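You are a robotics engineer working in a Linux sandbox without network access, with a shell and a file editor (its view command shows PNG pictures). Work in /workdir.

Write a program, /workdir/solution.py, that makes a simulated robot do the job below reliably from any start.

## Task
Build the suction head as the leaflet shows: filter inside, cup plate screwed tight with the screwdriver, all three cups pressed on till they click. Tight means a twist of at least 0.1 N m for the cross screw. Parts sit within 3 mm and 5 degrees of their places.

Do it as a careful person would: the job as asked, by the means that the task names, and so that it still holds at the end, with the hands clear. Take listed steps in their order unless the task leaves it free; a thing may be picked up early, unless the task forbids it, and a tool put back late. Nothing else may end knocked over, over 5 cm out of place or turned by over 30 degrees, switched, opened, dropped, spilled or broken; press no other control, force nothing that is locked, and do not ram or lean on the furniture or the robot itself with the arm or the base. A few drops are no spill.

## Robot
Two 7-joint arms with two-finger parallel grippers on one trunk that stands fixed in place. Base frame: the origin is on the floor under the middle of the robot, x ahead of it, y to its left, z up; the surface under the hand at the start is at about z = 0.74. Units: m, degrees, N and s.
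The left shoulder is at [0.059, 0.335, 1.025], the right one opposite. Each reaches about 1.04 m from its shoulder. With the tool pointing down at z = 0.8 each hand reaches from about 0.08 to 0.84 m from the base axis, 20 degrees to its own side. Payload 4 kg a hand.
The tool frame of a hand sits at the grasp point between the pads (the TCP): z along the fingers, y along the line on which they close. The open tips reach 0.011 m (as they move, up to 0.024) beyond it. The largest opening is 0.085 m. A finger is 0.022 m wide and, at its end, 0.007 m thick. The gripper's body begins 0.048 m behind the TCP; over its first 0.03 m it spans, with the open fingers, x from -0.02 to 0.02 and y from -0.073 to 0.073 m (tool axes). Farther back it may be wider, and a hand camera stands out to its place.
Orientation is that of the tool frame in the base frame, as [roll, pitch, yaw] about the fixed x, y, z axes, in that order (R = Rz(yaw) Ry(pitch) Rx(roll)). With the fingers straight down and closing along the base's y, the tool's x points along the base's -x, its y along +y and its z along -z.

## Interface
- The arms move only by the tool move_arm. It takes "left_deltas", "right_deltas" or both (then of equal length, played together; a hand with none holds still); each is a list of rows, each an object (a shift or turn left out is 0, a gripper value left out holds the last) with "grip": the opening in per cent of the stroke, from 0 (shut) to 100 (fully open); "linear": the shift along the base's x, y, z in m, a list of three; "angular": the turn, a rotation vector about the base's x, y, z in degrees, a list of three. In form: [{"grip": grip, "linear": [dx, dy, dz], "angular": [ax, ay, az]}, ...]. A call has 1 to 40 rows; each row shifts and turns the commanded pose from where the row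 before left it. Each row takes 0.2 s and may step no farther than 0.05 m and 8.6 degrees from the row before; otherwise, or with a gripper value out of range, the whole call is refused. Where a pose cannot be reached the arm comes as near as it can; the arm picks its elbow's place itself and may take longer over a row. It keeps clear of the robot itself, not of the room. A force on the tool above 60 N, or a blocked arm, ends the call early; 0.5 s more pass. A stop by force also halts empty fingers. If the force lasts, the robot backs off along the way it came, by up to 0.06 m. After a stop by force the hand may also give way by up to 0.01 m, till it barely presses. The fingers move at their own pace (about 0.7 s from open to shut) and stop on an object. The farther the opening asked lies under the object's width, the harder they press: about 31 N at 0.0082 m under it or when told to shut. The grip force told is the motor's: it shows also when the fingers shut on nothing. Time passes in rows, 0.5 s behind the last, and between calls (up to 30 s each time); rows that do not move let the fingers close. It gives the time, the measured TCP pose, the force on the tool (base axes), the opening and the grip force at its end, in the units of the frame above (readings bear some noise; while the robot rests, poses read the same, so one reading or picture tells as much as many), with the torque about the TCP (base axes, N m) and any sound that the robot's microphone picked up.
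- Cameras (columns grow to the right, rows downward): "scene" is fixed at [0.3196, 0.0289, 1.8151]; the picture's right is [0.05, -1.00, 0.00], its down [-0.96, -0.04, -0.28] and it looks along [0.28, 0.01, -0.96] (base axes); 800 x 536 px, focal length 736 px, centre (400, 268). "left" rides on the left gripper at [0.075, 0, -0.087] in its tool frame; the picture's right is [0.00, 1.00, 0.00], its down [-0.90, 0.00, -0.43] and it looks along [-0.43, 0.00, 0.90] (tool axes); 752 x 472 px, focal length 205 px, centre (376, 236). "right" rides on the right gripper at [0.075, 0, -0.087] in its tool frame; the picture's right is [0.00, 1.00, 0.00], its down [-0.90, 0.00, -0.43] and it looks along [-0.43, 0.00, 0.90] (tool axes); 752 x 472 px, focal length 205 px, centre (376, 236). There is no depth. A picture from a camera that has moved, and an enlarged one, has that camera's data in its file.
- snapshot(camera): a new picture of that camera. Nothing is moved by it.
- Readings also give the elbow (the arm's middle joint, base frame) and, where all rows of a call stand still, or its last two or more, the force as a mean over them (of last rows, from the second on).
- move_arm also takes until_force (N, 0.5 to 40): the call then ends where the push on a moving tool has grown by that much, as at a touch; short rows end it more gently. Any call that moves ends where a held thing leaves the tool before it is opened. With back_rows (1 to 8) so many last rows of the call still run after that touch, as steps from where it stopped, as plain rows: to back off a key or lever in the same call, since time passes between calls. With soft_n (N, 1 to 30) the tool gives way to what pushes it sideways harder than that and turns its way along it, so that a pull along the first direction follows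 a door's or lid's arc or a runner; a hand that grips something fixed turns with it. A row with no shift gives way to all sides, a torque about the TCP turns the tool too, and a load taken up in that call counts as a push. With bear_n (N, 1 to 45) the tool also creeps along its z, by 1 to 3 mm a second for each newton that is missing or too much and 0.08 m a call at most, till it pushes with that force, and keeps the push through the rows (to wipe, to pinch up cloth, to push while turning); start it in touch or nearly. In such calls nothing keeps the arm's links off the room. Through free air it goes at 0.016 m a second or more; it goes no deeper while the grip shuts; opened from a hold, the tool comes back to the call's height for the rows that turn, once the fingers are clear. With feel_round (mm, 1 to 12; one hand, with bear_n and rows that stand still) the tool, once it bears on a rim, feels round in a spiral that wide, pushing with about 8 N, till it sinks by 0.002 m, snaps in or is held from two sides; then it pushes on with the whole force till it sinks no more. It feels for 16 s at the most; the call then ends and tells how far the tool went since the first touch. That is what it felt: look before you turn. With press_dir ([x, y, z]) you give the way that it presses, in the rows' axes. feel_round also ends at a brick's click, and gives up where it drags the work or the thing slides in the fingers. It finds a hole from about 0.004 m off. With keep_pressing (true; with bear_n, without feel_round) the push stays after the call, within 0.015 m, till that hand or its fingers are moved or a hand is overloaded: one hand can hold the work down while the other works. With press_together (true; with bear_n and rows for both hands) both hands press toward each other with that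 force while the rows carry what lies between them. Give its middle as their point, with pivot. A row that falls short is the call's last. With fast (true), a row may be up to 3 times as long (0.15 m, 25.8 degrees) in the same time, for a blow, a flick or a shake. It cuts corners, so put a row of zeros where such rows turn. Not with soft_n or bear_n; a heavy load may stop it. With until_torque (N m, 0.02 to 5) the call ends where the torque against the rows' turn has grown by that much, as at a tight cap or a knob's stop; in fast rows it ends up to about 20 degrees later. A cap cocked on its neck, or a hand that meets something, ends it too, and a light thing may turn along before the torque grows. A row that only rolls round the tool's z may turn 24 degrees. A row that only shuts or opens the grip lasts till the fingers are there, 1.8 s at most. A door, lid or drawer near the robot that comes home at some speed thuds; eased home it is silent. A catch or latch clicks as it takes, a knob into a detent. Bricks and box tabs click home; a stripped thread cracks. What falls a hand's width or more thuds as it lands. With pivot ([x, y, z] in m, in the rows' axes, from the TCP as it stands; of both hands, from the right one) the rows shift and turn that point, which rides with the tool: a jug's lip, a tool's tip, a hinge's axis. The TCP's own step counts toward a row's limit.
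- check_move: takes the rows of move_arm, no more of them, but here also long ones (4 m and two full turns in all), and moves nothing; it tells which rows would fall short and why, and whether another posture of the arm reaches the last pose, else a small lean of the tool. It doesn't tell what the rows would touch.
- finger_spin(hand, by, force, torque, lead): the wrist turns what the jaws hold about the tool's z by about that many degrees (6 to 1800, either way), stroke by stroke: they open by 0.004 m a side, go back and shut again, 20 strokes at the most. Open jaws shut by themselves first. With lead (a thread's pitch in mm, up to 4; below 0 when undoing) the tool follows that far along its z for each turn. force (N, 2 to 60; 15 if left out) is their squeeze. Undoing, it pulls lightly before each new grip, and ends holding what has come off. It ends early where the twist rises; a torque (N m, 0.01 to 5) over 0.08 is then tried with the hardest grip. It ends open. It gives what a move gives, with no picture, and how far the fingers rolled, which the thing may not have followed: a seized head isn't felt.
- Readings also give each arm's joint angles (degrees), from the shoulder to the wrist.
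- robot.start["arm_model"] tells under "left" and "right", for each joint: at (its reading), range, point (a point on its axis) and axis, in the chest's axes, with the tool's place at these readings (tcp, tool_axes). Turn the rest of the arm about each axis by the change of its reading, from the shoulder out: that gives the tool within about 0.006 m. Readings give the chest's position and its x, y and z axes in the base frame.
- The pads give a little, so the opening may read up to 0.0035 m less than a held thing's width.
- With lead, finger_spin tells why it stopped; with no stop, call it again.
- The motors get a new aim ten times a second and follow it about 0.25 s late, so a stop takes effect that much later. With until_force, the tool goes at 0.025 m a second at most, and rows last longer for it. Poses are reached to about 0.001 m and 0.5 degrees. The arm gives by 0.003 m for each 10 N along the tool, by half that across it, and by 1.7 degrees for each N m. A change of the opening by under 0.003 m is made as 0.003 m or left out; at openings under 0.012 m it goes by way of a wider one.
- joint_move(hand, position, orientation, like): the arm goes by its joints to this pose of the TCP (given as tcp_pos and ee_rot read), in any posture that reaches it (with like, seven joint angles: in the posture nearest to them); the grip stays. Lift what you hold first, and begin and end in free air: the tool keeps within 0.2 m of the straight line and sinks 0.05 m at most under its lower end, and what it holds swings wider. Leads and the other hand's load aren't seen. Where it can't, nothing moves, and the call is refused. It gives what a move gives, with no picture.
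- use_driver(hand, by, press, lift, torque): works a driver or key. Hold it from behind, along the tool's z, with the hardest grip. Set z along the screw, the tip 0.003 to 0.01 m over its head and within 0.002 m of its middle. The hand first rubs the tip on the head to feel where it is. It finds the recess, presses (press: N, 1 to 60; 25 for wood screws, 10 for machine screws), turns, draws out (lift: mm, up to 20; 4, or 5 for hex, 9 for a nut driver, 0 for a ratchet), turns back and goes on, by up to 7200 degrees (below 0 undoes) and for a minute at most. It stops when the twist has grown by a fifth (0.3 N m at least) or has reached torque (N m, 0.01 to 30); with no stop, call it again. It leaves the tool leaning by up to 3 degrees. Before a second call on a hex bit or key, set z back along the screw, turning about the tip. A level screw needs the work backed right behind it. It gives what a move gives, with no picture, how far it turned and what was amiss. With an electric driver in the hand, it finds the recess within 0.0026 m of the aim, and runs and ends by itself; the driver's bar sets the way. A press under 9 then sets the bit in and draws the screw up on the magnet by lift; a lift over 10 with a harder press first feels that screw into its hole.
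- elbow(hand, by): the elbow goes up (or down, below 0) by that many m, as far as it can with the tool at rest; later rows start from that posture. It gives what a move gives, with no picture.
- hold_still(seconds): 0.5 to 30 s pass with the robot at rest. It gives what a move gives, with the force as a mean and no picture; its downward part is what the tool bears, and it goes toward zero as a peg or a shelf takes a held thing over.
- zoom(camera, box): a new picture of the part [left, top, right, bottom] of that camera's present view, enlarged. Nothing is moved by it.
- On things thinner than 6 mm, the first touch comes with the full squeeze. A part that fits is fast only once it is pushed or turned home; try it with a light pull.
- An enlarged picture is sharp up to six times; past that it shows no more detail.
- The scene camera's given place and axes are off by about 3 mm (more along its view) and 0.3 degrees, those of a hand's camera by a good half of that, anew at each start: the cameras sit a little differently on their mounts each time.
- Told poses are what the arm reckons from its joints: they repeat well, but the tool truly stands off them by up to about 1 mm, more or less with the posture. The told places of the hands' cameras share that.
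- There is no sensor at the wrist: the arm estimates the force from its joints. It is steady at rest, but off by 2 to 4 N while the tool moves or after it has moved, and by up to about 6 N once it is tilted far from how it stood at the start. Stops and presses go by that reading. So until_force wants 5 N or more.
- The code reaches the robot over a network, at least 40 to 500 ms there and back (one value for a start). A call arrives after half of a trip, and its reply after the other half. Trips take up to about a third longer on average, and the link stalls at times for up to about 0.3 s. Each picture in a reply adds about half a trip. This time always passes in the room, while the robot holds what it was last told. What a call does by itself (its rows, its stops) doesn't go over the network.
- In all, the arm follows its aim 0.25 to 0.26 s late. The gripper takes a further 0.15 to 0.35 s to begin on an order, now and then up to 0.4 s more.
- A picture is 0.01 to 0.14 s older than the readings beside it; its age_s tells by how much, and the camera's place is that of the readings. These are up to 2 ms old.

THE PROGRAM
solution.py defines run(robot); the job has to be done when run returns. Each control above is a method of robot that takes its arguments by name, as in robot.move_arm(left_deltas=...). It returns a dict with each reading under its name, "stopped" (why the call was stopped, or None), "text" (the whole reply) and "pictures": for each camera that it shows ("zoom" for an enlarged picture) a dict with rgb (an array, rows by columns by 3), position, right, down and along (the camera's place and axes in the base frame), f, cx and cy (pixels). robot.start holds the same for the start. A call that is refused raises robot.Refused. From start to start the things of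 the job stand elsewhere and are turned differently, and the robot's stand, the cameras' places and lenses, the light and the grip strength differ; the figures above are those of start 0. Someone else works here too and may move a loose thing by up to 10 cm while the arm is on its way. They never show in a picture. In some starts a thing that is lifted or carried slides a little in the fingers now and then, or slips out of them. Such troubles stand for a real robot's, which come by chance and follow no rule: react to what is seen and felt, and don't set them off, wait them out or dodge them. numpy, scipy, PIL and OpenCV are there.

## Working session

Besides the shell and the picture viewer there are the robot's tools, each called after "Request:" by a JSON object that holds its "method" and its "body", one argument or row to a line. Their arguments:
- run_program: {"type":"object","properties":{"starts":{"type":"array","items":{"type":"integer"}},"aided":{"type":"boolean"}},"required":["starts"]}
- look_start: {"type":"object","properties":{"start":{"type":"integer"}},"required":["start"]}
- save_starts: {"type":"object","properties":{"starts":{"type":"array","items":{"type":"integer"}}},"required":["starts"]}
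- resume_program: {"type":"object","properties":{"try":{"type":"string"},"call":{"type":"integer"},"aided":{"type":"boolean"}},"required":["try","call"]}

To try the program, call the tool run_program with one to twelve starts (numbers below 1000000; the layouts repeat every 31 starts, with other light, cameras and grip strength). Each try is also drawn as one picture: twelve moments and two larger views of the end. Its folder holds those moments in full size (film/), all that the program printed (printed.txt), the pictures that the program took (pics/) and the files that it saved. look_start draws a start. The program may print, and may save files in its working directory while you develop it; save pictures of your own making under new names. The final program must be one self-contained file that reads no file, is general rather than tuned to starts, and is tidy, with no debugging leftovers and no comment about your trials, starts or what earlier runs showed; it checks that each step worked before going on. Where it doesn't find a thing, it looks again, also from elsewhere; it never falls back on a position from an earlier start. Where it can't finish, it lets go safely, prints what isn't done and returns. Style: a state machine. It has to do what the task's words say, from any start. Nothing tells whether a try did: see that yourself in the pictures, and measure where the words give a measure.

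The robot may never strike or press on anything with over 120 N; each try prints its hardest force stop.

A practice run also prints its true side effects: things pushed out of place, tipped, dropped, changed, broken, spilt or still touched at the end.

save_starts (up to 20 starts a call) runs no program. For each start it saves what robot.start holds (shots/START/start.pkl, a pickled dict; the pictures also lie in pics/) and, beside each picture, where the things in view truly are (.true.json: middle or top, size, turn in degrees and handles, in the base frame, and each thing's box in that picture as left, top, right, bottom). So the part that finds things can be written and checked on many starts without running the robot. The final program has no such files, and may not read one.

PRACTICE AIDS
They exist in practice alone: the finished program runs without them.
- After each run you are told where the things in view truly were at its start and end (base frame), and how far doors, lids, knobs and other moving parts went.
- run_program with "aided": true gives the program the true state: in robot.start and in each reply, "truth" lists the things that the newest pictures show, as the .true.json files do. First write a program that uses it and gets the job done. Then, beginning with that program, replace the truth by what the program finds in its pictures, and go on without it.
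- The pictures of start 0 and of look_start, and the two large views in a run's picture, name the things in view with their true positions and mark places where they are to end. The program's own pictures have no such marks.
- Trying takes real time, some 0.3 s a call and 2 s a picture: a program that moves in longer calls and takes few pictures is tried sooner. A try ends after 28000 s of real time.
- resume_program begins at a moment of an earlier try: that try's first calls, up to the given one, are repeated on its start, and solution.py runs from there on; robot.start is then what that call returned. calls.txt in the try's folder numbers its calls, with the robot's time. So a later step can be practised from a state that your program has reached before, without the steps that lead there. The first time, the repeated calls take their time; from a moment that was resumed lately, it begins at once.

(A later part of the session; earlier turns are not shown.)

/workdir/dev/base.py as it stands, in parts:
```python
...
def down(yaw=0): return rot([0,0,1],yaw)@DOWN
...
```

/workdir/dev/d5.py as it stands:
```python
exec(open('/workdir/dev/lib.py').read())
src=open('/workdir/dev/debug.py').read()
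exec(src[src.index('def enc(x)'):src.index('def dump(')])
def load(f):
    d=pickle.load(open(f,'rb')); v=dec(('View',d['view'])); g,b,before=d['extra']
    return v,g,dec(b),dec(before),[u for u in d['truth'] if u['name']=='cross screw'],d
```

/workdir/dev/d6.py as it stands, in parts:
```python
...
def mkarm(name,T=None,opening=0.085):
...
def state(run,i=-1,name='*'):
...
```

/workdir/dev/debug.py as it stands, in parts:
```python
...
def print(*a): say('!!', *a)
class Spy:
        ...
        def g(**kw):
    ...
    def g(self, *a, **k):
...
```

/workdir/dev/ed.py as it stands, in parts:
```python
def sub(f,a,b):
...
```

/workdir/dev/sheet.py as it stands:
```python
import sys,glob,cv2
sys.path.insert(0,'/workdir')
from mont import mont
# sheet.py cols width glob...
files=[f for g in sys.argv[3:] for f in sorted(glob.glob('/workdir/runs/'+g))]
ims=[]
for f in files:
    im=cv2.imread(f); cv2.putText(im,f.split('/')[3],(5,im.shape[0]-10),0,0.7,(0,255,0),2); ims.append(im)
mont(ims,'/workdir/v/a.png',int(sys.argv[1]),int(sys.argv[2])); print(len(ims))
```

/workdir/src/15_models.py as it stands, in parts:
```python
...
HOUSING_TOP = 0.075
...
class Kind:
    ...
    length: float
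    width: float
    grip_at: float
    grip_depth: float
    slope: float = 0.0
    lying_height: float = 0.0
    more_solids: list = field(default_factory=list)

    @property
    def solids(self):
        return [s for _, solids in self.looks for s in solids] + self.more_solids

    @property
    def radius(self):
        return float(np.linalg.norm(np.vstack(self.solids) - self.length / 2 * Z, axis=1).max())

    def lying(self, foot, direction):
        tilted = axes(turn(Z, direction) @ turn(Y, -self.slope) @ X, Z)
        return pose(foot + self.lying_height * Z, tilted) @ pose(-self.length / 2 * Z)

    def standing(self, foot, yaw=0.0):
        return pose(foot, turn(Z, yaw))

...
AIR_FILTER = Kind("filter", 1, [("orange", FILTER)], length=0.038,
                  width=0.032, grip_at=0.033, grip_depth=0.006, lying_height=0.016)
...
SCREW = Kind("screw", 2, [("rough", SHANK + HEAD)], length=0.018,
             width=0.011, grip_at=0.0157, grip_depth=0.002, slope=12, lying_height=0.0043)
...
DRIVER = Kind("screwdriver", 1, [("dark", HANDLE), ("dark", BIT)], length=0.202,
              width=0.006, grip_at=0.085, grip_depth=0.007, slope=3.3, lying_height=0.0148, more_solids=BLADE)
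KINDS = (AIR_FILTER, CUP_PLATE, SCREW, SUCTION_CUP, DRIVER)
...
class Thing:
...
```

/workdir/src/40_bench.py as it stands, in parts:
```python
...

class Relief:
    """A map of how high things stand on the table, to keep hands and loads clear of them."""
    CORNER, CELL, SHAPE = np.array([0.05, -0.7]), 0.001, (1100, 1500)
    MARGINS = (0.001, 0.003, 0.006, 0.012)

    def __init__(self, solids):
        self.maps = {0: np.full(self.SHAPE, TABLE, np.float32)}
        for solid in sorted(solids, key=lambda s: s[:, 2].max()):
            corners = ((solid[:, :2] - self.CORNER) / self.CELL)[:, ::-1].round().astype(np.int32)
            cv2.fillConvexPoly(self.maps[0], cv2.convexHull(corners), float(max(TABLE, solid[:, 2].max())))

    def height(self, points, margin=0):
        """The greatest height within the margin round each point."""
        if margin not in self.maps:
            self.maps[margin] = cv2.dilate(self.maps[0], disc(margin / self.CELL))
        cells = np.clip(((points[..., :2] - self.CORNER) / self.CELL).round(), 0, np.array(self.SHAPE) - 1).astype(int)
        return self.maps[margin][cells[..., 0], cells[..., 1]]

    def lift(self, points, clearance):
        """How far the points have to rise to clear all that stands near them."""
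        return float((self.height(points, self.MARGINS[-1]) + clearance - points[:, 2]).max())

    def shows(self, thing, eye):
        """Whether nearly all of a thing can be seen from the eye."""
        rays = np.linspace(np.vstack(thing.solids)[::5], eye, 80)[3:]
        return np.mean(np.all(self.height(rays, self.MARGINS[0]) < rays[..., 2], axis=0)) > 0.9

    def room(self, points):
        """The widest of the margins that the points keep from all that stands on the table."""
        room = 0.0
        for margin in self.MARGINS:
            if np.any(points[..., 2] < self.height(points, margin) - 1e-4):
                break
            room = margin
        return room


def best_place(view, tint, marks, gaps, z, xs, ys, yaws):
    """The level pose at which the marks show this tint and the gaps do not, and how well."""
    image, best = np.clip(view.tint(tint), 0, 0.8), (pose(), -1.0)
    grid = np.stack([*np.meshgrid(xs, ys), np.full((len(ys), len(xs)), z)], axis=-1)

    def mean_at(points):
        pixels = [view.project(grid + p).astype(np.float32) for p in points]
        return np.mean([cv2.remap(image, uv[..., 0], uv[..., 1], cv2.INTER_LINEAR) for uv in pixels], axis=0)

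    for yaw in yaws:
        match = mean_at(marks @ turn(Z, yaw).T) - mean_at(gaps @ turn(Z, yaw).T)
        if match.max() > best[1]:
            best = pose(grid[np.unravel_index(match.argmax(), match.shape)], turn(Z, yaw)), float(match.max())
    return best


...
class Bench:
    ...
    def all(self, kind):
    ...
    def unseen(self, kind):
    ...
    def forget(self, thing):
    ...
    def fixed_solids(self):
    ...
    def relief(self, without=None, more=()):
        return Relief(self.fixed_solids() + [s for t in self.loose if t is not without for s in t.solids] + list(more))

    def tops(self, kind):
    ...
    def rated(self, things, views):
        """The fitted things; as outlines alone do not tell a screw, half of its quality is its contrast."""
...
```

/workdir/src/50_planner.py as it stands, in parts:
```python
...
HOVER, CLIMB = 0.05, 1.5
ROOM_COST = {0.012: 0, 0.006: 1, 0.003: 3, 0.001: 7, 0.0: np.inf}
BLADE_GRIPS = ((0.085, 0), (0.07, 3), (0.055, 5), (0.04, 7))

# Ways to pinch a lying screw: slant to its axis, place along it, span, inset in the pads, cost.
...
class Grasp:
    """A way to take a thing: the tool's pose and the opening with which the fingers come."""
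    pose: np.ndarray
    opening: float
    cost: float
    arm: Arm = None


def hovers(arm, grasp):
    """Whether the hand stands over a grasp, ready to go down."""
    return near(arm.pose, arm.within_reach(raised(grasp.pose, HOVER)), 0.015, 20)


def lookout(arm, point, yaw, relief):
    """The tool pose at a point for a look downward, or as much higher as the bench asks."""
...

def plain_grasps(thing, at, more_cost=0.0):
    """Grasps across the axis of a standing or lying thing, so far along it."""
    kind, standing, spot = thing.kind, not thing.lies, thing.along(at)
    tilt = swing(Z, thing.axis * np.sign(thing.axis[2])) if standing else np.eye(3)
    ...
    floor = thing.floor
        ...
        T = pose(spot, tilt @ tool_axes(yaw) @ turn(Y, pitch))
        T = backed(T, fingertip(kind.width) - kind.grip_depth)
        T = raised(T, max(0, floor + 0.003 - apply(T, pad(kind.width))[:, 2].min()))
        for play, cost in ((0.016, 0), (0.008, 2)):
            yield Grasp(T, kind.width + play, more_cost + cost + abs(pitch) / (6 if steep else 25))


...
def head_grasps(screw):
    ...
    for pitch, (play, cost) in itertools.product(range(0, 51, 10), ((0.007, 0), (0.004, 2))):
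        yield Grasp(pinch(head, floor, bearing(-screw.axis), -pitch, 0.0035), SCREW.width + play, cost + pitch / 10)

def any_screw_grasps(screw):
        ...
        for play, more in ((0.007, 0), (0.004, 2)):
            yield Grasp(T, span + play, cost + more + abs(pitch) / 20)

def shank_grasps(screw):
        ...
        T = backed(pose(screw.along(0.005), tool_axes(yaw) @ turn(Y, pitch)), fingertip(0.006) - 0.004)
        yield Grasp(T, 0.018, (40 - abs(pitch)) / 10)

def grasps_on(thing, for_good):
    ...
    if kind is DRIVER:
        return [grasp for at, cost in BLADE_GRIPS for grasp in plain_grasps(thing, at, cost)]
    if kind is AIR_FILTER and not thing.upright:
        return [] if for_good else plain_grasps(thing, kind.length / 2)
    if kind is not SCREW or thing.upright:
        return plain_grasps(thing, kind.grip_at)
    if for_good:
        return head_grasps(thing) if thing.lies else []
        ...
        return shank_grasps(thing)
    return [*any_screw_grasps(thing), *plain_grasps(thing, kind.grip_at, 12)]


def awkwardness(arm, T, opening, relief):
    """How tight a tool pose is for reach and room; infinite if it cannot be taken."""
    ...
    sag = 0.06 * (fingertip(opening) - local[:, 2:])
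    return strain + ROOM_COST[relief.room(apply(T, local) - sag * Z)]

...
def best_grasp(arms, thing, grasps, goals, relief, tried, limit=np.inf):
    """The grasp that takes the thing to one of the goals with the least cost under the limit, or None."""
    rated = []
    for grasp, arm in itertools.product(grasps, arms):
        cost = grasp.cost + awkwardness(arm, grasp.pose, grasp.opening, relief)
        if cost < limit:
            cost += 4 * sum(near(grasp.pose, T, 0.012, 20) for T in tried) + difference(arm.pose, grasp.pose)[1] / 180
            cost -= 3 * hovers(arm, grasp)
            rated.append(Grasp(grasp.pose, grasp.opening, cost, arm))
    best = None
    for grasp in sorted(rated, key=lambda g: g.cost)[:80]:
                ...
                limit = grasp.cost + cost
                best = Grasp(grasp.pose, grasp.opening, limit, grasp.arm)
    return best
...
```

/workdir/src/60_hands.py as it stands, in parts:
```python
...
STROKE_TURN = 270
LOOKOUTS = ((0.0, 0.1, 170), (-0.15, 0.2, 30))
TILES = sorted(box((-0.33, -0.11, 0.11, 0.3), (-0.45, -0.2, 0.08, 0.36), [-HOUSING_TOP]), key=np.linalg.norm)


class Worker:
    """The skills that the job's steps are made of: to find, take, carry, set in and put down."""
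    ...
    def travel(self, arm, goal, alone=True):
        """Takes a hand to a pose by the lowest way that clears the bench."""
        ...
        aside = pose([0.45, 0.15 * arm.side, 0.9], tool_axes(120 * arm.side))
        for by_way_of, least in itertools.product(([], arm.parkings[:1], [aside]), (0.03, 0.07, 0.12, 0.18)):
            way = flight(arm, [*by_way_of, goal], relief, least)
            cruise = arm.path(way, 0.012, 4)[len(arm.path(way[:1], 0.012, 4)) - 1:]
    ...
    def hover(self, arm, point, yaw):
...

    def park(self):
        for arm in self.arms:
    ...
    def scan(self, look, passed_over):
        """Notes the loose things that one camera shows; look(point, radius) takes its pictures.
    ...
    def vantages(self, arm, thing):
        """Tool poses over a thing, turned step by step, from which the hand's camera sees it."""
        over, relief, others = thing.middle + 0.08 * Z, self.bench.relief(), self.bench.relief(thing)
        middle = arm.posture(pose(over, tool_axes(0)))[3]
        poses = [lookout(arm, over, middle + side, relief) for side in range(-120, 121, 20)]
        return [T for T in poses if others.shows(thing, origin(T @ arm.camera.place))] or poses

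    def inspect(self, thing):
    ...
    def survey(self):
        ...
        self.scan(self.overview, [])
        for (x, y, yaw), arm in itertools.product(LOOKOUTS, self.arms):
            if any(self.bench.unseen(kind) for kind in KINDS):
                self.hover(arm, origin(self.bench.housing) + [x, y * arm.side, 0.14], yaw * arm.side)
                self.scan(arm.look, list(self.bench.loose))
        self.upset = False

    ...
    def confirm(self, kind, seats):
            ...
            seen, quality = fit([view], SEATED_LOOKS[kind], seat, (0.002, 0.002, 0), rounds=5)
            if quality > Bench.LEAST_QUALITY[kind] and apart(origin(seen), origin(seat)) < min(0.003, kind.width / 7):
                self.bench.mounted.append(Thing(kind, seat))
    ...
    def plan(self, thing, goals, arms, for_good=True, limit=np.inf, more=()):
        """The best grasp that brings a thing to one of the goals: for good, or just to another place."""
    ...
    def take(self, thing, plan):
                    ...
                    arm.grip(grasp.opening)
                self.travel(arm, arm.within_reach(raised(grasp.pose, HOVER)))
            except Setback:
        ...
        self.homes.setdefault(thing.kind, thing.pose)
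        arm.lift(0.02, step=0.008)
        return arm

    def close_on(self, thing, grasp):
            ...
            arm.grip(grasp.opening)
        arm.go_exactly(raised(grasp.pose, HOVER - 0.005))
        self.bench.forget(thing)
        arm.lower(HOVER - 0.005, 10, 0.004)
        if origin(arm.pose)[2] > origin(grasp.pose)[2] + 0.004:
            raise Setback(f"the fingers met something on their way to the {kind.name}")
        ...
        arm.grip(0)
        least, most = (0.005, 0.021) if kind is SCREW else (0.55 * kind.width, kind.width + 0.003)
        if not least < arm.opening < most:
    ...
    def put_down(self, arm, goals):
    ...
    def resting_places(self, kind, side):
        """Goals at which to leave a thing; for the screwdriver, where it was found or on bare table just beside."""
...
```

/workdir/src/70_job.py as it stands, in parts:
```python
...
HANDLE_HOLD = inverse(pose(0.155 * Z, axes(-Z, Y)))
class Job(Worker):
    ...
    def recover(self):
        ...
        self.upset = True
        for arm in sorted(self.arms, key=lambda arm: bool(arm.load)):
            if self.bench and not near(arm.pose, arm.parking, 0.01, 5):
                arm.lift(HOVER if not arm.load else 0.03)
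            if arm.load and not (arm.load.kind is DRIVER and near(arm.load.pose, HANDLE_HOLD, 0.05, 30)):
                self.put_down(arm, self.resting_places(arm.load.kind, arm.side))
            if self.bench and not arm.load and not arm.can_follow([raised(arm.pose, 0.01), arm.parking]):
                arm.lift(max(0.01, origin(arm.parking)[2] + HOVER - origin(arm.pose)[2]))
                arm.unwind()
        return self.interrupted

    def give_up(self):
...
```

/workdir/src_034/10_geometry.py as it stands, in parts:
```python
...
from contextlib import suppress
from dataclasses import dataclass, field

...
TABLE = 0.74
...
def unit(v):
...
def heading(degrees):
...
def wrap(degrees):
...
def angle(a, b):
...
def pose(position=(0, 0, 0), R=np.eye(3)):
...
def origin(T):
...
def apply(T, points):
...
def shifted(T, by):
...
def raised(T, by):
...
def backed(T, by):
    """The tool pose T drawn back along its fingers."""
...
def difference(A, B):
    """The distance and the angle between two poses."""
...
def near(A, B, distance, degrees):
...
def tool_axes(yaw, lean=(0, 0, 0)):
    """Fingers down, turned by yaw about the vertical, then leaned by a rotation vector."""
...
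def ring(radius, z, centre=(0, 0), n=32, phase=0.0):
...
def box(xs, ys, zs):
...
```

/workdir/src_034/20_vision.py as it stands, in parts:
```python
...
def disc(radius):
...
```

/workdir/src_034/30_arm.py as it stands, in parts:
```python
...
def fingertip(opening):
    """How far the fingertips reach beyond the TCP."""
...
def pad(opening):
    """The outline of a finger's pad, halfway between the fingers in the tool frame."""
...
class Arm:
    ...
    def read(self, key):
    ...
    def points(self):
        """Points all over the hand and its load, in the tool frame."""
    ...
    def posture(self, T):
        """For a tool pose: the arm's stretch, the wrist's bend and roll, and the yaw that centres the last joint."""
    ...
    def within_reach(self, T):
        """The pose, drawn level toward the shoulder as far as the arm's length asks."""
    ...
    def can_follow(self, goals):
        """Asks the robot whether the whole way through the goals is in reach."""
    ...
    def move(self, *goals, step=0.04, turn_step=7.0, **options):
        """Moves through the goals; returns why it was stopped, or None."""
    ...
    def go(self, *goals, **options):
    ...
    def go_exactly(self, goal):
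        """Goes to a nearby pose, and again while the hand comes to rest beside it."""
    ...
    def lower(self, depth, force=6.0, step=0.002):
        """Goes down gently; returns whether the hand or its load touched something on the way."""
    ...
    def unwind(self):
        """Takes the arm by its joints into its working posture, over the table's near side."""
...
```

```bash
cd /workdir; cp -r src src_035; cat dev/ed.py dev/d6.py dev/d9.py; cat build.sh resume.sh; grep -v check_move runs/035_start36/log.txt | grep "see(\|lean" | awk '{print}' | python3 -c "
import sys,re
import numpy as np
for l in sys.stdin:
    m=re.search(r'at \[([^\]]*)\]',l)
    p=np.array(m[1].split(),float)
    if np.hypot(p[0]-0.629,p[1]-0.143)<0.02: print(l.strip()[:150])
" | head
```

```text
def sub(f,a,b):
    import glob
    f=glob.glob('/workdir/src/%s*'%f)[0] if f[0].isdigit() else f
    s=open(f).read(); assert s.count(a)==1,(f,s.count(a),a); open(f,'w').write(s.replace(a,b))
exec(open('/workdir/dev/d5.py').read())
def mkarm(name,T=None,opening=0.085):
    a=Arm.__new__(Arm); a.name=name; a.side=1 if name=='left' else -1; a.shoulder=np.array([0.059,0.335*a.side,1.025]); a.load=None
    a.parkings=[pose([x, y * a.side, 0.95], tool_axes(yaw * a.side)) for x, y, yaw in PARKINGS]; a.parking=a.parkings[0]
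    put(a,a.parking if T is None else T,opening); return a
def put(a,T,opening): a.readings={a.name+'_tcp_pos':origin(T),a.name+'_ee_rot':Rotation.from_matrix(T[:3,:3]).as_euler('xyz',degrees=True),a.name+'_opening':opening}
def state(run,i=-1,name='*'):
    f=sorted(glob.glob('/workdir/runs/%s/states/*_%s.pkl'%(run,name)),key=lambda f:int(f.split('/')[-1].split('_')[0]))[i]
    return dec(pickle.load(open(f,'rb'))['job'])['bench']
exec(open('/workdir/dev/d6.py').read())
arms=[mkarm('left'),mkarm('right')]
b=state('034_start16',0,'take_driver'); d=b.all(DRIVER)[0]
t=time.time(); g=best_grasp(arms[1:],d,grasps_on(d,True),[(HANDOVER,0)],b.relief(d),[]); print(g.cost,g.opening,apply(inverse(d.pose),origin(g.pose)),time.time()-t)
b=state('034_start19',0,'stand_screw'); w=Worker.__new__(Worker); w.bench=b
class C: place=pose([0.075,0,-0.087])
for a in arms: a.camera=C
for s in b.loose:
    t=time.time(); print(s.kind.name,s.middle,[round(yaw_and_lean(T[:3,:3])[0]) for T in w.vantages(arms[0],s)],time.time()-t)
#!/bin/bash
# build.sh [final|extra.py]
cd /workdir
cat src/*.py > solution.py
if [ "$1" != final ]; then cat dev/debug.py >> solution.py; [ -n "$1" ] && cat "$1" >> solution.py; fi
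python3 -m py_compile solution.py && wc -l solution.py
#!/bin/bash
# resume.sh RUN CALL [extra.py]
cd /workdir
python3 - "$1" "$2" > /tmp/res.py <<'P'
import sys,glob,base64,zlib
f=sorted(glob.glob('/workdir/runs/%s/states/%s_*.pkl'%tuple(sys.argv[1:3])))[-1]
print('RESUME = (%s, %r)'%(sys.argv[2], base64.b64encode(zlib.compress(open(f,'rb').read())).decode()))
P
[ -n "$3" ] && cat "$3" >> /tmp/res.py
./build.sh /tmp/res.pyTraceback (most recent call last):
  File "<string>", line 6, in <module>
    p=np.array(m[1].split(),float)
               ~^^^
TypeError: 'NoneType' object is not subscriptable
```

```bash
cd /workdir; cat > /tmp/e1.py <<'E'
exec(open('/workdir/dev/ed.py').read())
s=open('/workdir/src/40_bench.py').read()
a=s.index('class Relief:'); b=s.index('def best_place')
s=s[:a]+'''class Relief:
    """A map of how high things stand on the table, to keep hands and loads clear of them.

    What is wholly above the ceiling counts as a roof, under which a hand may creep.
    """
    CORNER, CELL, SHAPE = np.array([0.05, -0.7]), 0.001, (1100, 1500)
    MARGINS = (0.001, 0.003, 0.006, 0.012)

    def __init__(self, solids, ceiling):
        self.solids, self.ceiling, self.maps = sorted(solids, key=lambda s: s[:, 2].max()), ceiling, {}

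    def cells(self, points):
        return ((points[..., :2] - self.CORNER) / self.CELL).round().astype(np.int32)

    def height(self, points, margin=0, roofless=False):
        """The greatest height within the margin round each point."""
        if (margin, roofless) not in self.maps:
            image = np.full(self.SHAPE, TABLE, np.float32)
            for solid in self.solids:
                if not roofless or solid[:, 2].min() < self.ceiling:
                    cv2.fillConvexPoly(image, cv2.convexHull(self.cells(solid[:, 1::-1] - self.CORNER[::-1] + self.CORNER)), 0)
            self.maps[margin, roofless] = cv2.dilate(image, disc(margin / self.CELL))
        cells = np.clip(self.cells(points), 0, np.array(self.SHAPE) - 1)
        return self.maps[margin, roofless][cells[..., 0], cells[..., 1]]

    def free(self, points, margin, creeping):
        """Which of the points keep this margin from all that stands on the table."""
        z = points[..., 2] + 1e-4
        free = z >= self.height(points, margin)
        return free | (z < self.ceiling - margin) & (z >= self.height(points, margin, True)) if creeping else free

    def roofed(self, points, margin):
        """Those of the points that have the roof over them, give or take the margin."""
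        low = points[points[:, 2] < self.ceiling - margin]
        return low[self.height(low, margin) > self.height(low, margin, True)]

    def lift(self, points, clearance):
        """How far the points have to rise to clear all that stands near them."""
        return float((self.height(points, self.MARGINS[-1]) + clearance - points[:, 2]).max())

    def shows(self, thing, eye):
        """Whether nearly all of a thing can be seen from the eye."""
        rays = np.linspace(np.vstack(thing.solids)[::5], eye, 80)[3:]
        return np.mean(self.free(rays, self.MARGINS[0], True).all(axis=0)) > 0.9

    def room(self, points, creeping=False):
        """The widest of the margins that all the points keep."""
        return max(itertools.takewhile(lambda margin: self.free(points, margin, creeping).all(), self.MARGINS), default=0.0)


'''+s[b:]
s=s.replace('''                    cv2.fillConvexPoly(image, cv2.convexHull(self.cells(solid[:, 1::-1] - self.CORNER[::-1] + self.CORNER)), 0)
''','''                    corners = cv2.convexHull(self.cells(solid)[:, ::-1].copy())
                    cv2.fillConvexPoly(image, corners, float(max(TABLE, solid[:, 2].max())))
''')
open('/workdir/src/40_bench.py','w').write(s)
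sub('40','''        return Relief(self.fixed_solids() + [s for t in self.loose if t is not without for s in t.solids] + list(more))
''','''        loose = [s for thing in self.loose if thing is not without for s in thing.solids]
        return Relief([*self.fixed_solids(), *loose, *more], origin(self.housing)[2] - 0.001)
''')
# planner
sub('50','''BLADE_GRIPS = ((0.085, 0), (0.07, 3), (0.055, 5), (0.04, 7))
''','''
# Where to grip the lying screwdriver: place along it, span, cost.
BLADE_GRIPS = [(0.085, 0.006, 0), (0.07, 0.006, 3), (0.055, 0.006, 5), (0.04, 0.006, 7)]
HANDLE_GRIPS = [(0.15, 0.031, 0), (0.165, 0.031, 1), (0.18, 0.031, 3), (0.19, 0.031, 6)]
''')
sub('50','''    """A way to take a thing: the tool's pose and the opening with which the fingers come."""
    pose: np.ndarray
    opening: float
    cost: float
    arm: Arm = None


def hovers(arm, grasp):
    """Whether the hand stands over a grasp, ready to go down."""
    return near(arm.pose, arm.within_reach(raised(grasp.pose, HOVER)), 0.015, 20)
''','''    """A way to take a thing: the tool's pose, the span between the fingers, and their play as they come."""
    pose: np.ndarray
    span: float
    play: float
    cost: float
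    creeps: bool = False
    arm: Arm = None

    @property
    def opening(self):
        return self.span + self.play

    def before(self, height):
        """The pose from which the hand comes: straight down, or along its fingers if it creeps under a roof."""
        return backed(self.pose, 1.5 * height) if self.creeps else raised(self.pose, height)


def hovers(arm, grasp):
    """Whether the hand stands over a grasp, ready to go down."""
    return near(arm.pose, arm.within_reach(grasp.before(HOVER)), 0.015, 20)
''')
sub('50','''def plain_grasps(thing, at, more_cost=0.0):
    """Grasps across the axis of a standing or lying thing, so far along it."""''','''def plain_grasps(thing, at, span, more_cost=0.0):
    """Grasps across the axis of a standing or lying thing, so far along it."""''')
sub('50','''        T = backed(T, fingertip(kind.width) - kind.grip_depth)
        T = raised(T, max(0, floor + 0.003 - apply(T, pad(kind.width))[:, 2].min()))
        for play, cost in ((0.016, 0), (0.008, 2)):
            yield Grasp(T, kind.width + play, more_cost''','''        T = backed(T, fingertip(span) - kind.grip_depth)
        T = raised(T, max(0, floor + 0.003 - apply(T, pad(span))[:, 2].min()))
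        for play, cost in ((0.016, 0), (0.008, 2)):
            yield Grasp(T, span, play, more_cost''')
sub('50','SCREW.width + play, cost + pitch / 10)','SCREW.width, play, cost + pitch / 10)')
sub('50','yield Grasp(T, span + play, cost + more','yield Grasp(T, span, play, cost + more')
sub('50','yield Grasp(T, 0.018, (40','yield Grasp(T, 0.006, 0.012, (40')
sub('50','''        return [grasp for at, cost in BLADE_GRIPS for grasp in plain_grasps(thing, at, cost)]
    if kind is AIR_FILTER and not thing.upright:
        return [] if for_good else plain_grasps(thing, kind.length / 2)
    if kind is not SCREW or thing.upright:
        return plain_grasps(thing, kind.grip_at)
''','''        grips = BLADE_GRIPS if for_good else BLADE_GRIPS + HANDLE_GRIPS
        return [grasp for grip in grips for grasp in plain_grasps(thing, *grip)]
    if kind is AIR_FILTER and not thing.upright:
        return [] if for_good else plain_grasps(thing, kind.length / 2, kind.width)
    if kind is not SCREW or thing.upright:
        return plain_grasps(thing, kind.grip_at, kind.width)
''')
sub('50','plain_grasps(thing, kind.grip_at, 12)]','plain_grasps(thing, kind.grip_at, kind.width, 12)]')
sub('50','def awkwardness(arm, T, opening, relief):','def awkwardness(arm, T, opening, relief, creeping=False):')
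sub('50','ROOM_COST[relief.room(apply(T, local) - sag * Z)]','ROOM_COST[relief.room(apply(T, local) - sag * Z, creeping)]')
sub('50','''    rated = []
    for grasp, arm in itertools.product(grasps, arms):
        cost = grasp.cost + awkwardness(arm, grasp.pose, grasp.opening, relief)
        if cost < limit:
            cost += 4 * sum(near(grasp.pose, T, 0.012, 20) for T in tried) + difference(arm.pose, grasp.pose)[1] / 180
            cost -= 3 * hovers(arm, grasp)
            rated.append(Grasp(grasp.pose, grasp.opening, cost, arm))
''','''    grasps, rated = list(grasps), []
    if len(relief.roofed(thing.middle + ring(0.02, 0), 0.012)):
        grasps += [replace(grasp, cost=grasp.cost + 5, creeps=True) for grasp in grasps]
    for grasp, arm in itertools.product(grasps, arms):
        cost = grasp.cost + awkwardness(arm, grasp.pose, grasp.opening, relief, grasp.creeps)
        if cost < limit and grasp.creeps:
            cost += awkwardness(arm, grasp.before(HOVER), grasp.opening, relief) / 2
        if cost < limit:
            cost += 4 * sum(near(grasp.pose, T, 0.012, 20) for T in tried) + difference(arm.pose, grasp.pose)[1] / 180
            rated.append(replace(grasp, cost=cost - 3 * hovers(arm, grasp), arm=arm))
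''')
sub('50','best = Grasp(grasp.pose, grasp.opening, limit, grasp.arm)','best = replace(grasp, cost=limit)')
sub('10','import dataclass, field','import dataclass, field, replace')
# hands
sub('60','''LOOKOUTS = ((0.0, 0.1, 170), (-0.15, 0.2, 30))
TILES = sorted(box((-0.33, -0.11, 0.11, 0.3), (-0.45, -0.2, 0.08, 0.36), [-HOUSING_TOP]), key=np.linalg.norm)
''','''
# From the housing's top: where the left hand looks from (x, y, z, yaw), and the spots that are searched for screws.
LOOKOUTS = ((0.0, 0.12, 0.02, 270), (-0.09, 0.09, 0.02, 30), (0.0, 0.1, 0.14, 170), (-0.15, 0.2, 0.14, 30))
TILES = sorted(box((-0.33, -0.11, 0.11, 0.3), (-0.45, -0.2, 0.08, 0.36), [-HOUSING_TOP]), key=np.linalg.norm)
''')
sub('60','''        for by_way_of, least in itertools.product(([], arm.parkings[:1], [aside]), (0.03, 0.07, 0.12, 0.18)):
''','''        far_back = any(near(T, arm.parkings[1], 0.05, 180) for T in (arm.pose, goal))
        routes = [arm.parkings[:1]] if far_back else [[], arm.parkings[:1], [aside]]
        for by_way_of, least in itertools.product(routes, (0.03, 0.07, 0.12, 0.18)):
''')
sub('60','''    def park(self):''','''    def lift_off(self, arm, height):
        """Lifts a hand; if it or its load is under the head's overhang, it is drawn out first."""
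        relief = self.bench.relief()
        for steps in range(10):
            roofed = relief.roofed(apply(arm.pose, arm.points()), 0.006)
            if not len(roofed):
                break
            outward = unit((roofed.mean(axis=0) - origin(self.bench.housing)) * [1, 1, 0])
            arm.go(shifted(arm.pose, 0.012 * outward) if steps else backed(arm.pose, 0.02), step=0.006)
        arm.lift(height, step=0.008)

    def park(self):''')
sub('60','''        """Tool poses over a thing, turned step by step, from which the hand's camera sees it."""
        over, relief, others = thing.middle + 0.08 * Z, self.bench.relief(), self.bench.relief(thing)
        middle = arm.posture(pose(over, tool_axes(0)))[3]
        poses = [lookout(arm, over, middle + side, relief) for side in range(-120, 121, 20)]
        return [T for T in poses if others.shows(thing, origin(T @ arm.camera.place))] or poses
''','''        """Tool poses over a thing, or else beside it, turned step by step, from which the hand's camera sees it."""
        over, relief, others = thing.middle + 0.08 * Z, self.bench.relief(), self.bench.relief(thing)
        yaws = arm.posture(pose(over, tool_axes(0)))[3] + np.arange(-120, 121, 20)
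        for beside in (0, 0.05, 0.09):
            poses = [lookout(arm, over - beside * heading(yaw), yaw, relief) for yaw in yaws]
            good = [T for T in poses if others.shows(thing, origin(T @ arm.camera.place))]
            if len(good) > 3:
                break
        return good or poses
''')
sub('60','''        for (x, y, yaw), arm in itertools.product(LOOKOUTS, self.arms):
            if any(self.bench.unseen(kind) for kind in KINDS):
                self.hover(arm, origin(self.bench.housing) + [x, y * arm.side, 0.14], yaw * arm.side)
                self.scan(arm.look, list(self.bench.loose))
''','''        for (x, y, z, yaw), arm in itertools.product(LOOKOUTS, self.arms):
            if any(self.bench.unseen(kind) for kind in KINDS):
                self.hover(arm, origin(self.bench.housing) + [x, y * arm.side, z], yaw * arm.side)
                self.scan(arm.look, list(self.bench.loose))
''')
sub('60','< min(0.003, kind.width / 7):','< 0.003:')
sub('60','self.travel(arm, arm.within_reach(raised(grasp.pose, HOVER)))','self.travel(arm, arm.within_reach(grasp.before(HOVER)))')
sub('60','        arm.lift(0.02, step=0.008)\n        return arm','        self.lift_off(arm, 0.02)\n        return arm')
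sub('60','''        arm.go_exactly(raised(grasp.pose, HOVER - 0.005))
        self.bench.forget(thing)
        arm.lower(HOVER - 0.005, 10, 0.004)
''','''        arm.go_exactly(grasp.before(HOVER - 0.005))
        self.bench.forget(thing)
        arm.move(grasp.pose, step=0.004, until_force=10)
''')
sub('60','(0.55 * kind.width, kind.width + 0.003)','(0.55 * grasp.span, grasp.span + 0.003)')
sub('70','''            if self.bench and not near(arm.pose, arm.parking, 0.01, 5):
                arm.lift(HOVER if not arm.load else 0.03)
            if arm.load and not (arm.load.kind is DRIVER and near(arm.load.pose, HANDLE_HOLD, 0.05, 30)):
                self.put_down(arm, self.resting_places(arm.load.kind, arm.side))
            if self.bench and not arm.load and not arm.can_follow([raised(arm.pose, 0.01), arm.parking]):
                arm.lift(max(0.01, origin(arm.parking)[2] + HOVER - origin(arm.pose)[2]))
                arm.unwind()
        return self.interrupted
''','''            headroom = origin(arm.parking)[2] - origin(arm.pose)[2]
            if headroom > 0.01:
                self.lift_off(arm, HOVER if not arm.load else 0.03)
            if arm.flipped or not arm.load and not arm.can_follow([raised(arm.pose, 0.01), arm.parking]):
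                arm.move(arm.within_reach(raised(arm.pose, max(0.01, headroom))))
                arm.unwind()
            if arm.load and not (arm.load.kind is DRIVER and near(arm.load.pose, HANDLE_HOLD, 0.05, 30)):
                self.put_down(arm, self.resting_places(arm.load.kind, arm.side))
        return self.interrupted
''')
sub('70','''        for arm in sorted(self.arms, key=lambda arm: bool(arm.load)):
            headroom''','''        for arm in sorted(self.arms if self.bench else [], key=lambda arm: bool(arm.load)):
            headroom''')
sub('30','''    @property
    def held(self):''','''    @property
    def flipped(self):
        """Whether the shoulder has turned over, which leaves its first joint too little room."""
        return self.read("joint angles")[1] < 0

    @property
    def held(self):''')
E
python3 /tmp/e1.py; ./build.sh; cat dev/d5.py
```

```text
2124 solution.py
exec(open('/workdir/dev/lib.py').read())
src=open('/workdir/dev/debug.py').read()
exec(src[src.index('def enc(x)'):src.index('def dump(')])
def load(f):
    d=pickle.load(open(f,'rb')); v=dec(('View',d['view'])); g,b,before=d['extra']
    return v,g,dec(b),dec(before),[u for u in d['truth'] if u['name']=='cross screw'],d
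```

```bash
cd /workdir; cat > dev/d10.py <<'E'
exec(open('/workdir/dev/d6.py').read())
import sys
arms=[mkarm('left'),mkarm('right')]
class C: place=pose([0.075,0,-0.087])
for a in arms: a.camera=C
rnd=np.random.default_rng(int(sys.argv[1]))
runs=sorted(glob.glob('/workdir/runs/035_*'))
res=[]
for n in range(int(sys.argv[2])):
    run=rnd.choice(runs).split('/')[-1]
    b=state(run,0,'stand_screw'); b.loose=[t for t in b.loose if t.kind is not SCREW]
    w=Worker.__new__(Worker); w.bench=b; w.tried=[]; w.arms=arms
    while True:
        az=rnd.uniform(0,360); r=rnd.uniform(0.05,0.085); p=origin(b.housing)+r*heading(az)
        onbase=np.abs(p-origin(b.housing))[:2].max()<0.0655
        p[2]=TABLE+(0.008 if onbase else 0); d=rnd.uniform(0,360)
        s=Thing(SCREW,SCREW.lying(p,d))
        pts=np.vstack(s.solids)
        if np.all(b.relief().height(pts,0,True)<=p[2]+1e-4): break
    t=time.time(); g=w.plan(s,w.resting_places(SCREW,1),arms,False)
    rel=wrap(d-az)
    nv=[sum(b.relief().shows(s,origin(T@C.place)) for T in w.vantages(a,s)) for a in arms]
    seen=[b.relief().shows(s,origin(lookout(a,origin(b.housing)+[x,y*a.side,z],yaw*a.side,b.relief())@C.place)) for (x,y,z,yaw) in LOOKOUTS for a in arms]
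    print(run,origin(b.housing)[:2].round(2),'az %.0f r %.3f base %d rel %.0f'%(wrap(az),r,onbase,rel), g and '%s cost %.1f creeps %d lean %.0f span %.3f'%(g.arm.name,g.cost,g.creeps,angle(g.pose[:3,2],-Z),g.span), nv, ''.join('X' if x else '.' for x in seen),'%.0fs'%(time.time()-t),flush=True)
E
(timeout 550 python3 dev/d10.py 1 40 > /tmp/a1.txt 2>&1 &) ; timeout 550 python3 dev/d10.py 2 40 > /tmp/a2.txt 2>&1; sleep 3; cat /tmp/a1.txt /tmp/a2.txt
```

```text
035_start36 [0.6  0.19] az 112 r 0.065 base 1 rel -174 None [np.int64(5), np.int64(8)] X.X.X.X. 1s
035_start37 [0.6  0.14] az 147 r 0.069 base 1 rel -137 None [np.int64(5), np.int64(9)] X.XX..XX 1s
035_start47 [0.6  0.09] az -166 r 0.062 base 1 rel 90 left cost 20.9 creeps 1 lean 40 span 0.019 [np.int64(6), np.int64(5)] .XXX..XX 1s
035_start42 [0.6  0.09] az 109 r 0.066 base 1 rel -61 None [np.int64(6), np.int64(9)] X.X.X.X. 1s
035_start35 [0.65 0.09] az 73 r 0.059 base 1 rel -163 None [np.int64(6), np.int64(5)] X.....X. 1s
035_start35 [0.65 0.09] az -147 r 0.059 base 1 rel 89 None [np.int64(7), np.int64(4)] .XXX...X 1s
035_start37 [0.6  0.14] az -176 r 0.076 base 0 rel -131 right cost 32.0 creeps 1 lean 40 span 0.018 [np.int64(5), np.int64(5)] XXXX..XX 1s
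035_start37 [0.6  0.14] az -59 r 0.060 base 1 rel 137 None [np.int64(11), np.int64(5)] .X.....X 1s
035_start39 [ 0.6  -0.01] az -70 r 0.084 base 0 rel 124 right cost 16.5 creeps 1 lean 40 span 0.015 [np.int64(11), np.int64(7)] .X.X.X.X 1s
035_start38 [0.65 0.09] az 174 r 0.081 base 0 rel -21 right cost 5.5 creeps 0 lean 20 span 0.011 [np.int64(7), np.int64(7)] XXXX..XX 2s
035_start37 [0.6  0.14] az 88 r 0.077 base 0 rel -12 None [np.int64(6), np.int64(8)] X.X.X.X. 1s
035_start38 [0.65 0.09] az 59 r 0.063 base 1 rel 55 None [np.int64(5), np.int64(5)] X.....X. 1s
035_start31 [0.6  0.09] az 64 r 0.064 base 1 rel -62 None [np.int64(4), np.int64(6)] X.X...X. 1s
035_start39 [ 0.6  -0.01] az 94 r 0.065 base 1 rel -56 left cost 17.8 creeps 1 lean 30 span 0.018 [np.int64(5), np.int64(8)] X.X.X.X. 2s
035_start35 [0.65 0.09] az 155 r 0.080 base 0 rel 72 right cost 19.8 creeps 1 lean 30 span 0.018 [np.int64(7), np.int64(9)] XXXXX.XX 2s
035_start38 [0.65 0.09] az -68 r 0.062 base 1 rel -96 None [np.int64(6), np.int64(4)] .X.X...X 1s
035_start47 [0.6  0.09] az 26 r 0.059 base 1 rel -112 None [np.int64(7), np.int64(4)] X...X... 1s
035_start33 [0.6  0.04] az 152 r 0.073 base 1 rel 13 right cost 12.9 creeps 1 lean 20 span 0.011 [np.int64(5), np.int64(9)] X.XX..XX 2s
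035_start33 [0.6  0.04] az -58 r 0.075 base 1 rel -171 None [np.int64(9), np.int64(6)] .X.X...X 1s
035_start38 [0.65 0.09] az 161 r 0.063 base 1 rel -122 right cost 29.2 creeps 1 lean 40 span 0.018 [np.int64(4), np.int64(7)] X.XX..XX 2s
035_start31 [0.6  0.09] az 102 r 0.061 base 1 rel 11 left cost 7.5 creeps 0 lean 20 span 0.011 [np.int64(4), np.int64(8)] X.X...X. 2s
035_start33 [0.6  0.04] az -152 r 0.084 base 0 rel 71 None [np.int64(9), np.int64(8)] XXXX.XXX 2s
035_start32 [0.65 0.14] az -112 r 0.068 base 1 rel 139 None [np.int64(8), np.int64(6)] .X.X.X.X 1s
035_start42 [0.6  0.09] az 176 r 0.057 base 1 rel -128 None [np.int64(5), np.int64(6)] X.XX..XX 1s
035_start47 [0.6  0.09] az -77 r 0.060 base 1 rel -6 right cost 9.9 creeps 1 lean 40 span 0.011 [np.int64(6), np.int64(5)] .X.X...X 2s
035_start37 [0.6  0.14] az 145 r 0.060 base 1 rel 160 None [np.int64(4), np.int64(8)] X.XX..XX 1s
035_start42 [0.6  0.09] az 83 r 0.079 base 0 rel 57 None [np.int64(6), np.int64(9)] X.X.X... 1s
035_start32 [0.65 0.14] az -172 r 0.061 base 1 rel -45 right cost 33.7 creeps 1 lean 50 span 0.015 [np.int64(4), np.int64(6)] .XXX..XX 2s
035_start39 [ 0.6  -0.01] az 72 r 0.085 base 0 rel -159 left cost 12.5 creeps 1 lean 20 span 0.011 [np.int64(7), np.int64(10)] X.X.X.X. 2s
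035_start50 [0.6  0.19] az 178 r 0.084 base 0 rel -75 right cost 15.2 creeps 1 lean 20 span 0.019 [np.int64(7), np.int64(7)] XXXX..XX 2s
035_start37 [0.6  0.14] az 94 r 0.080 base 0 rel 124 None [np.int64(8), np.int64(9)] X.XXX.X. 1s
035_start39 [ 0.6  -0.01] az -78 r 0.059 base 1 rel 105 None [np.int64(5), np.int64(4)] .X.X...X 1s
035_start47 [0.6  0.09] az -117 r 0.070 base 1 rel 174 None [np.int64(9), np.int64(7)] .XXX.X.X 1s
035_start50 [0.6  0.19] az 69 r 0.069 base 1 rel 93 left cost 19.8 creeps 1 lean 30 span 0.019 [np.int64(4), np.int64(5)] X.X...X. 1s
035_start50 [0.6  0.19] az -17 r 0.078 base 0 rel -102 None [np.int64(12), np.int64(8)] .X..XX.. 1s
035_start50 [0.6  0.19] az -144 r 0.059 base 1 rel -121 None [np.int64(6), np.int64(4)] .XXX..XX 1s
035_start42 [0.6  0.09] az 35 r 0.076 base 1 rel -161 None [np.int64(10), np.int64(7)] X...XXX. 1s
035_start34 [0.65 0.14] az -113 r 0.055 base 1 rel -108 None [np.int64(7), np.int64(4)] .X.X...X 1s
035_start32 [0.65 0.14] az 29 r 0.058 base 1 rel 120 None [np.int64(7), np.int64(0)] X....... 1s
035_start31 [0.6  0.09] az 167 r 0.081 base 0 rel -53 None [np.int64(7), np.int64(8)] XXXX..XX 2s
035_start47 [0.6  0.09] az 107 r 0.078 base 0 rel -74 None [np.int64(10), np.int64(10)] X.XXX.X. 1s
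035_start34 [0.65 0.14] az -144 r 0.075 base 1 rel -148 None [np.int64(8), np.int64(7)] .XXX.XXX 1s
035_start47 [0.6  0.09] az 54 r 0.065 base 1 rel -173 None [np.int64(6), np.int64(6)] X.....X. 1s
035_start31 [0.6  0.09] az 152 r 0.072 base 1 rel -164 None [np.int64(5), np.int64(9)] X.XX..XX 1s
035_start47 [0.6  0.09] az -176 r 0.081 base 0 rel 95 right cost 16.8 creeps 1 lean 20 span 0.019 [np.int64(6), np.int64(6)] XXXX..XX 2s
035_start39 [ 0.6  -0.01] az 115 r 0.082 base 0 rel 55 None [np.int64(10), np.int64(11)] X.XXX.X. 1s
035_start37 [0.6  0.14] az 179 r 0.074 base 0 rel -57 None [np.int64(4), np.int64(6)] XXXX..XX 1s
035_start39 [ 0.6  -0.01] az 147 r 0.057 base 1 rel -85 None [np.int64(4), np.int64(7)] X.XX..X. 1s
035_start36 [0.6  0.19] az 21 r 0.084 base 0 rel 140 None [np.int64(12), np.int64(4)] X...XX.. 1s
035_start33 [0.6  0.04] az 53 r 0.057 base 1 rel 105 None [np.int64(7), np.int64(9)] X.....X. 1s
035_start42 [0.6  0.09] az -139 r 0.060 base 1 rel 107 left cost 21.3 creeps 1 lean 20 span 0.019 [np.int64(8), np.int64(5)] .XXX...X 1s
035_start34 [0.65 0.14] az 67 r 0.066 base 1 rel 174 left cost 18.3 creeps 1 lean 40 span 0.015 [np.int64(4), np.int64(5)] X.X...X. 1s
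035_start50 [0.6  0.19] az 16 r 0.081 base 0 rel -174 None [np.int64(9), np.int64(1)] X...X... 1s
035_start47 [0.6  0.09] az -103 r 0.057 base 1 rel -59 None [np.int64(7), np.int64(4)] .X.X...X 1s
035_start37 [0.6  0.14] az 168 r 0.079 base 0 rel -125 right cost 21.0 creeps 1 lean 30 span 0.018 [np.int64(6), np.int64(8)] XXXX..XX 1s
035_start34 [0.65 0.14] az -12 r 0.083 base 0 rel 100 None [np.int64(13), np.int64(7)] .X..XX.. 1s
035_start36 [0.6  0.19] az -111 r 0.081 base 0 rel -163 left cost 18.4 creeps 0 lean 40 span 0.011 [np.int64(10), np.int64(10)] .XXX.X.X 1s
035_start38 [0.65 0.09] az 55 r 0.064 base 1 rel 150 None [np.int64(5), np.int64(5)] X.....X. 1s
035_start31 [0.6  0.09] az -104 r 0.076 base 0 rel 94 None [np.int64(9), np.int64(9)] .XXX.X.X 1s
035_start50 [0.6  0.19] az 96 r 0.059 base 1 rel 56 None [np.int64(4), np.int64(6)] X.X...X. 1s
035_start36 [0.6  0.19] az -31 r 0.076 base 1 rel -11 None [np.int64(11), np.int64(7)] .X..XX.. 1s
035_start34 [0.65 0.14] az -61 r 0.084 base 0 rel 66 right cost 21.5 creeps 1 lean 20 span 0.019 [np.int64(11), np.int64(7)] .X.X.X.X 1s
035_start39 [ 0.6  -0.01] az -98 r 0.082 base 0 rel -165 right cost 14.5 creeps 0 lean 40 span 0.015 [np.int64(10), np.int64(8)] .XXX.X.X 2s
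035_start42 [0.6  0.09] az -103 r 0.058 base 1 rel 130 None [np.int64(7), np.int64(4)] .X.X...X 1s
035_start32 [0.65 0.14] az 175 r 0.081 base 0 rel -88 right cost 15.4 creeps 1 lean 20 span 0.019 [np.int64(6), np.int64(7)] XXXX..XX 2s
035_start39 [ 0.6  -0.01] az 169 r 0.062 base 1 rel -100 right cost 21.7 creeps 1 lean 40 span 0.019 [np.int64(5), np.int64(6)] X.XX..XX 2s
035_start33 [0.6  0.04] az 102 r 0.084 base 0 rel 22 right cost 4.2 creeps 0 lean 10 span 0.011 [np.int64(10), np.int64(10)] X.XXX.X. 2s
035_start36 [0.6  0.19] az 61 r 0.055 base 1 rel 94 None [np.int64(7), np.int64(3)] X.....X. 1s
035_start34 [0.65 0.14] az -4 r 0.084 base 0 rel -0 left cost 5.2 creeps 0 lean 0 span 0.011 [np.int64(11), np.int64(5)] .X..XX.. 1s
035_start38 [0.65 0.09] az 129 r 0.053 base 1 rel -75 None [np.int64(4), np.int64(7)] X.X...X. 2s
035_start37 [0.6  0.14] az -171 r 0.065 base 1 rel 48 left cost 22.7 creeps 1 lean 30 span 0.015 [np.int64(5), np.int64(6)] XXXX..XX 2s
035_start31 [0.6  0.09] az -24 r 0.062 base 1 rel -104 None [np.int64(7), np.int64(7)] .X...X.. 1s
035_start32 [0.65 0.14] az 110 r 0.079 base 0 rel 54 None [np.int64(9), np.int64(10)] X.XXX.X. 1s
035_start33 [0.6  0.04] az 100 r 0.065 base 1 rel -4 left cost 9.2 creeps 1 lean 30 span 0.011 [np.int64(4), np.int64(8)] X.X...X. 2s
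035_start32 [0.65 0.14] az 21 r 0.060 base 1 rel 95 None [np.int64(6), np.int64(0)] X...X... 1s
035_start39 [ 0.6  -0.01] az -59 r 0.062 base 1 rel 3 None [np.int64(6), np.int64(5)] .X.....X 1s
035_start31 [0.6  0.09] az -172 r 0.059 base 1 rel -30 right cost 20.9 creeps 1 lean 50 span 0.011 [np.int64(5), np.int64(6)] .XXX..XX 1s
035_start31 [0.6  0.09] az 80 r 0.081 base 0 rel 29 left cost 3.7 creeps 0 lean 10 span 0.011 [np.int64(6), np.int64(9)] X.X.X.X. 2s
035_start42 [0.6  0.09] az -105 r 0.062 base 1 rel -78 right cost 22.2 creeps 1 lean 30 span 0.019 [np.int64(8), np.int64(5)] .X.X...X 1s
035_start50 [0.6  0.19] az 25 r 0.061 base 1 rel -124 None [np.int64(7), np.int64(0)] X...X... 1s
```

```bash
cd /workdir; python3 dev/sheet.py 5 320 '035_start36/dbg/03[4-9]*.jpg' '035_start36/dbg/04[0-9]*.jpg' '035_start36/dbg/05[0-8]*.jpg'
```

```text
25
```

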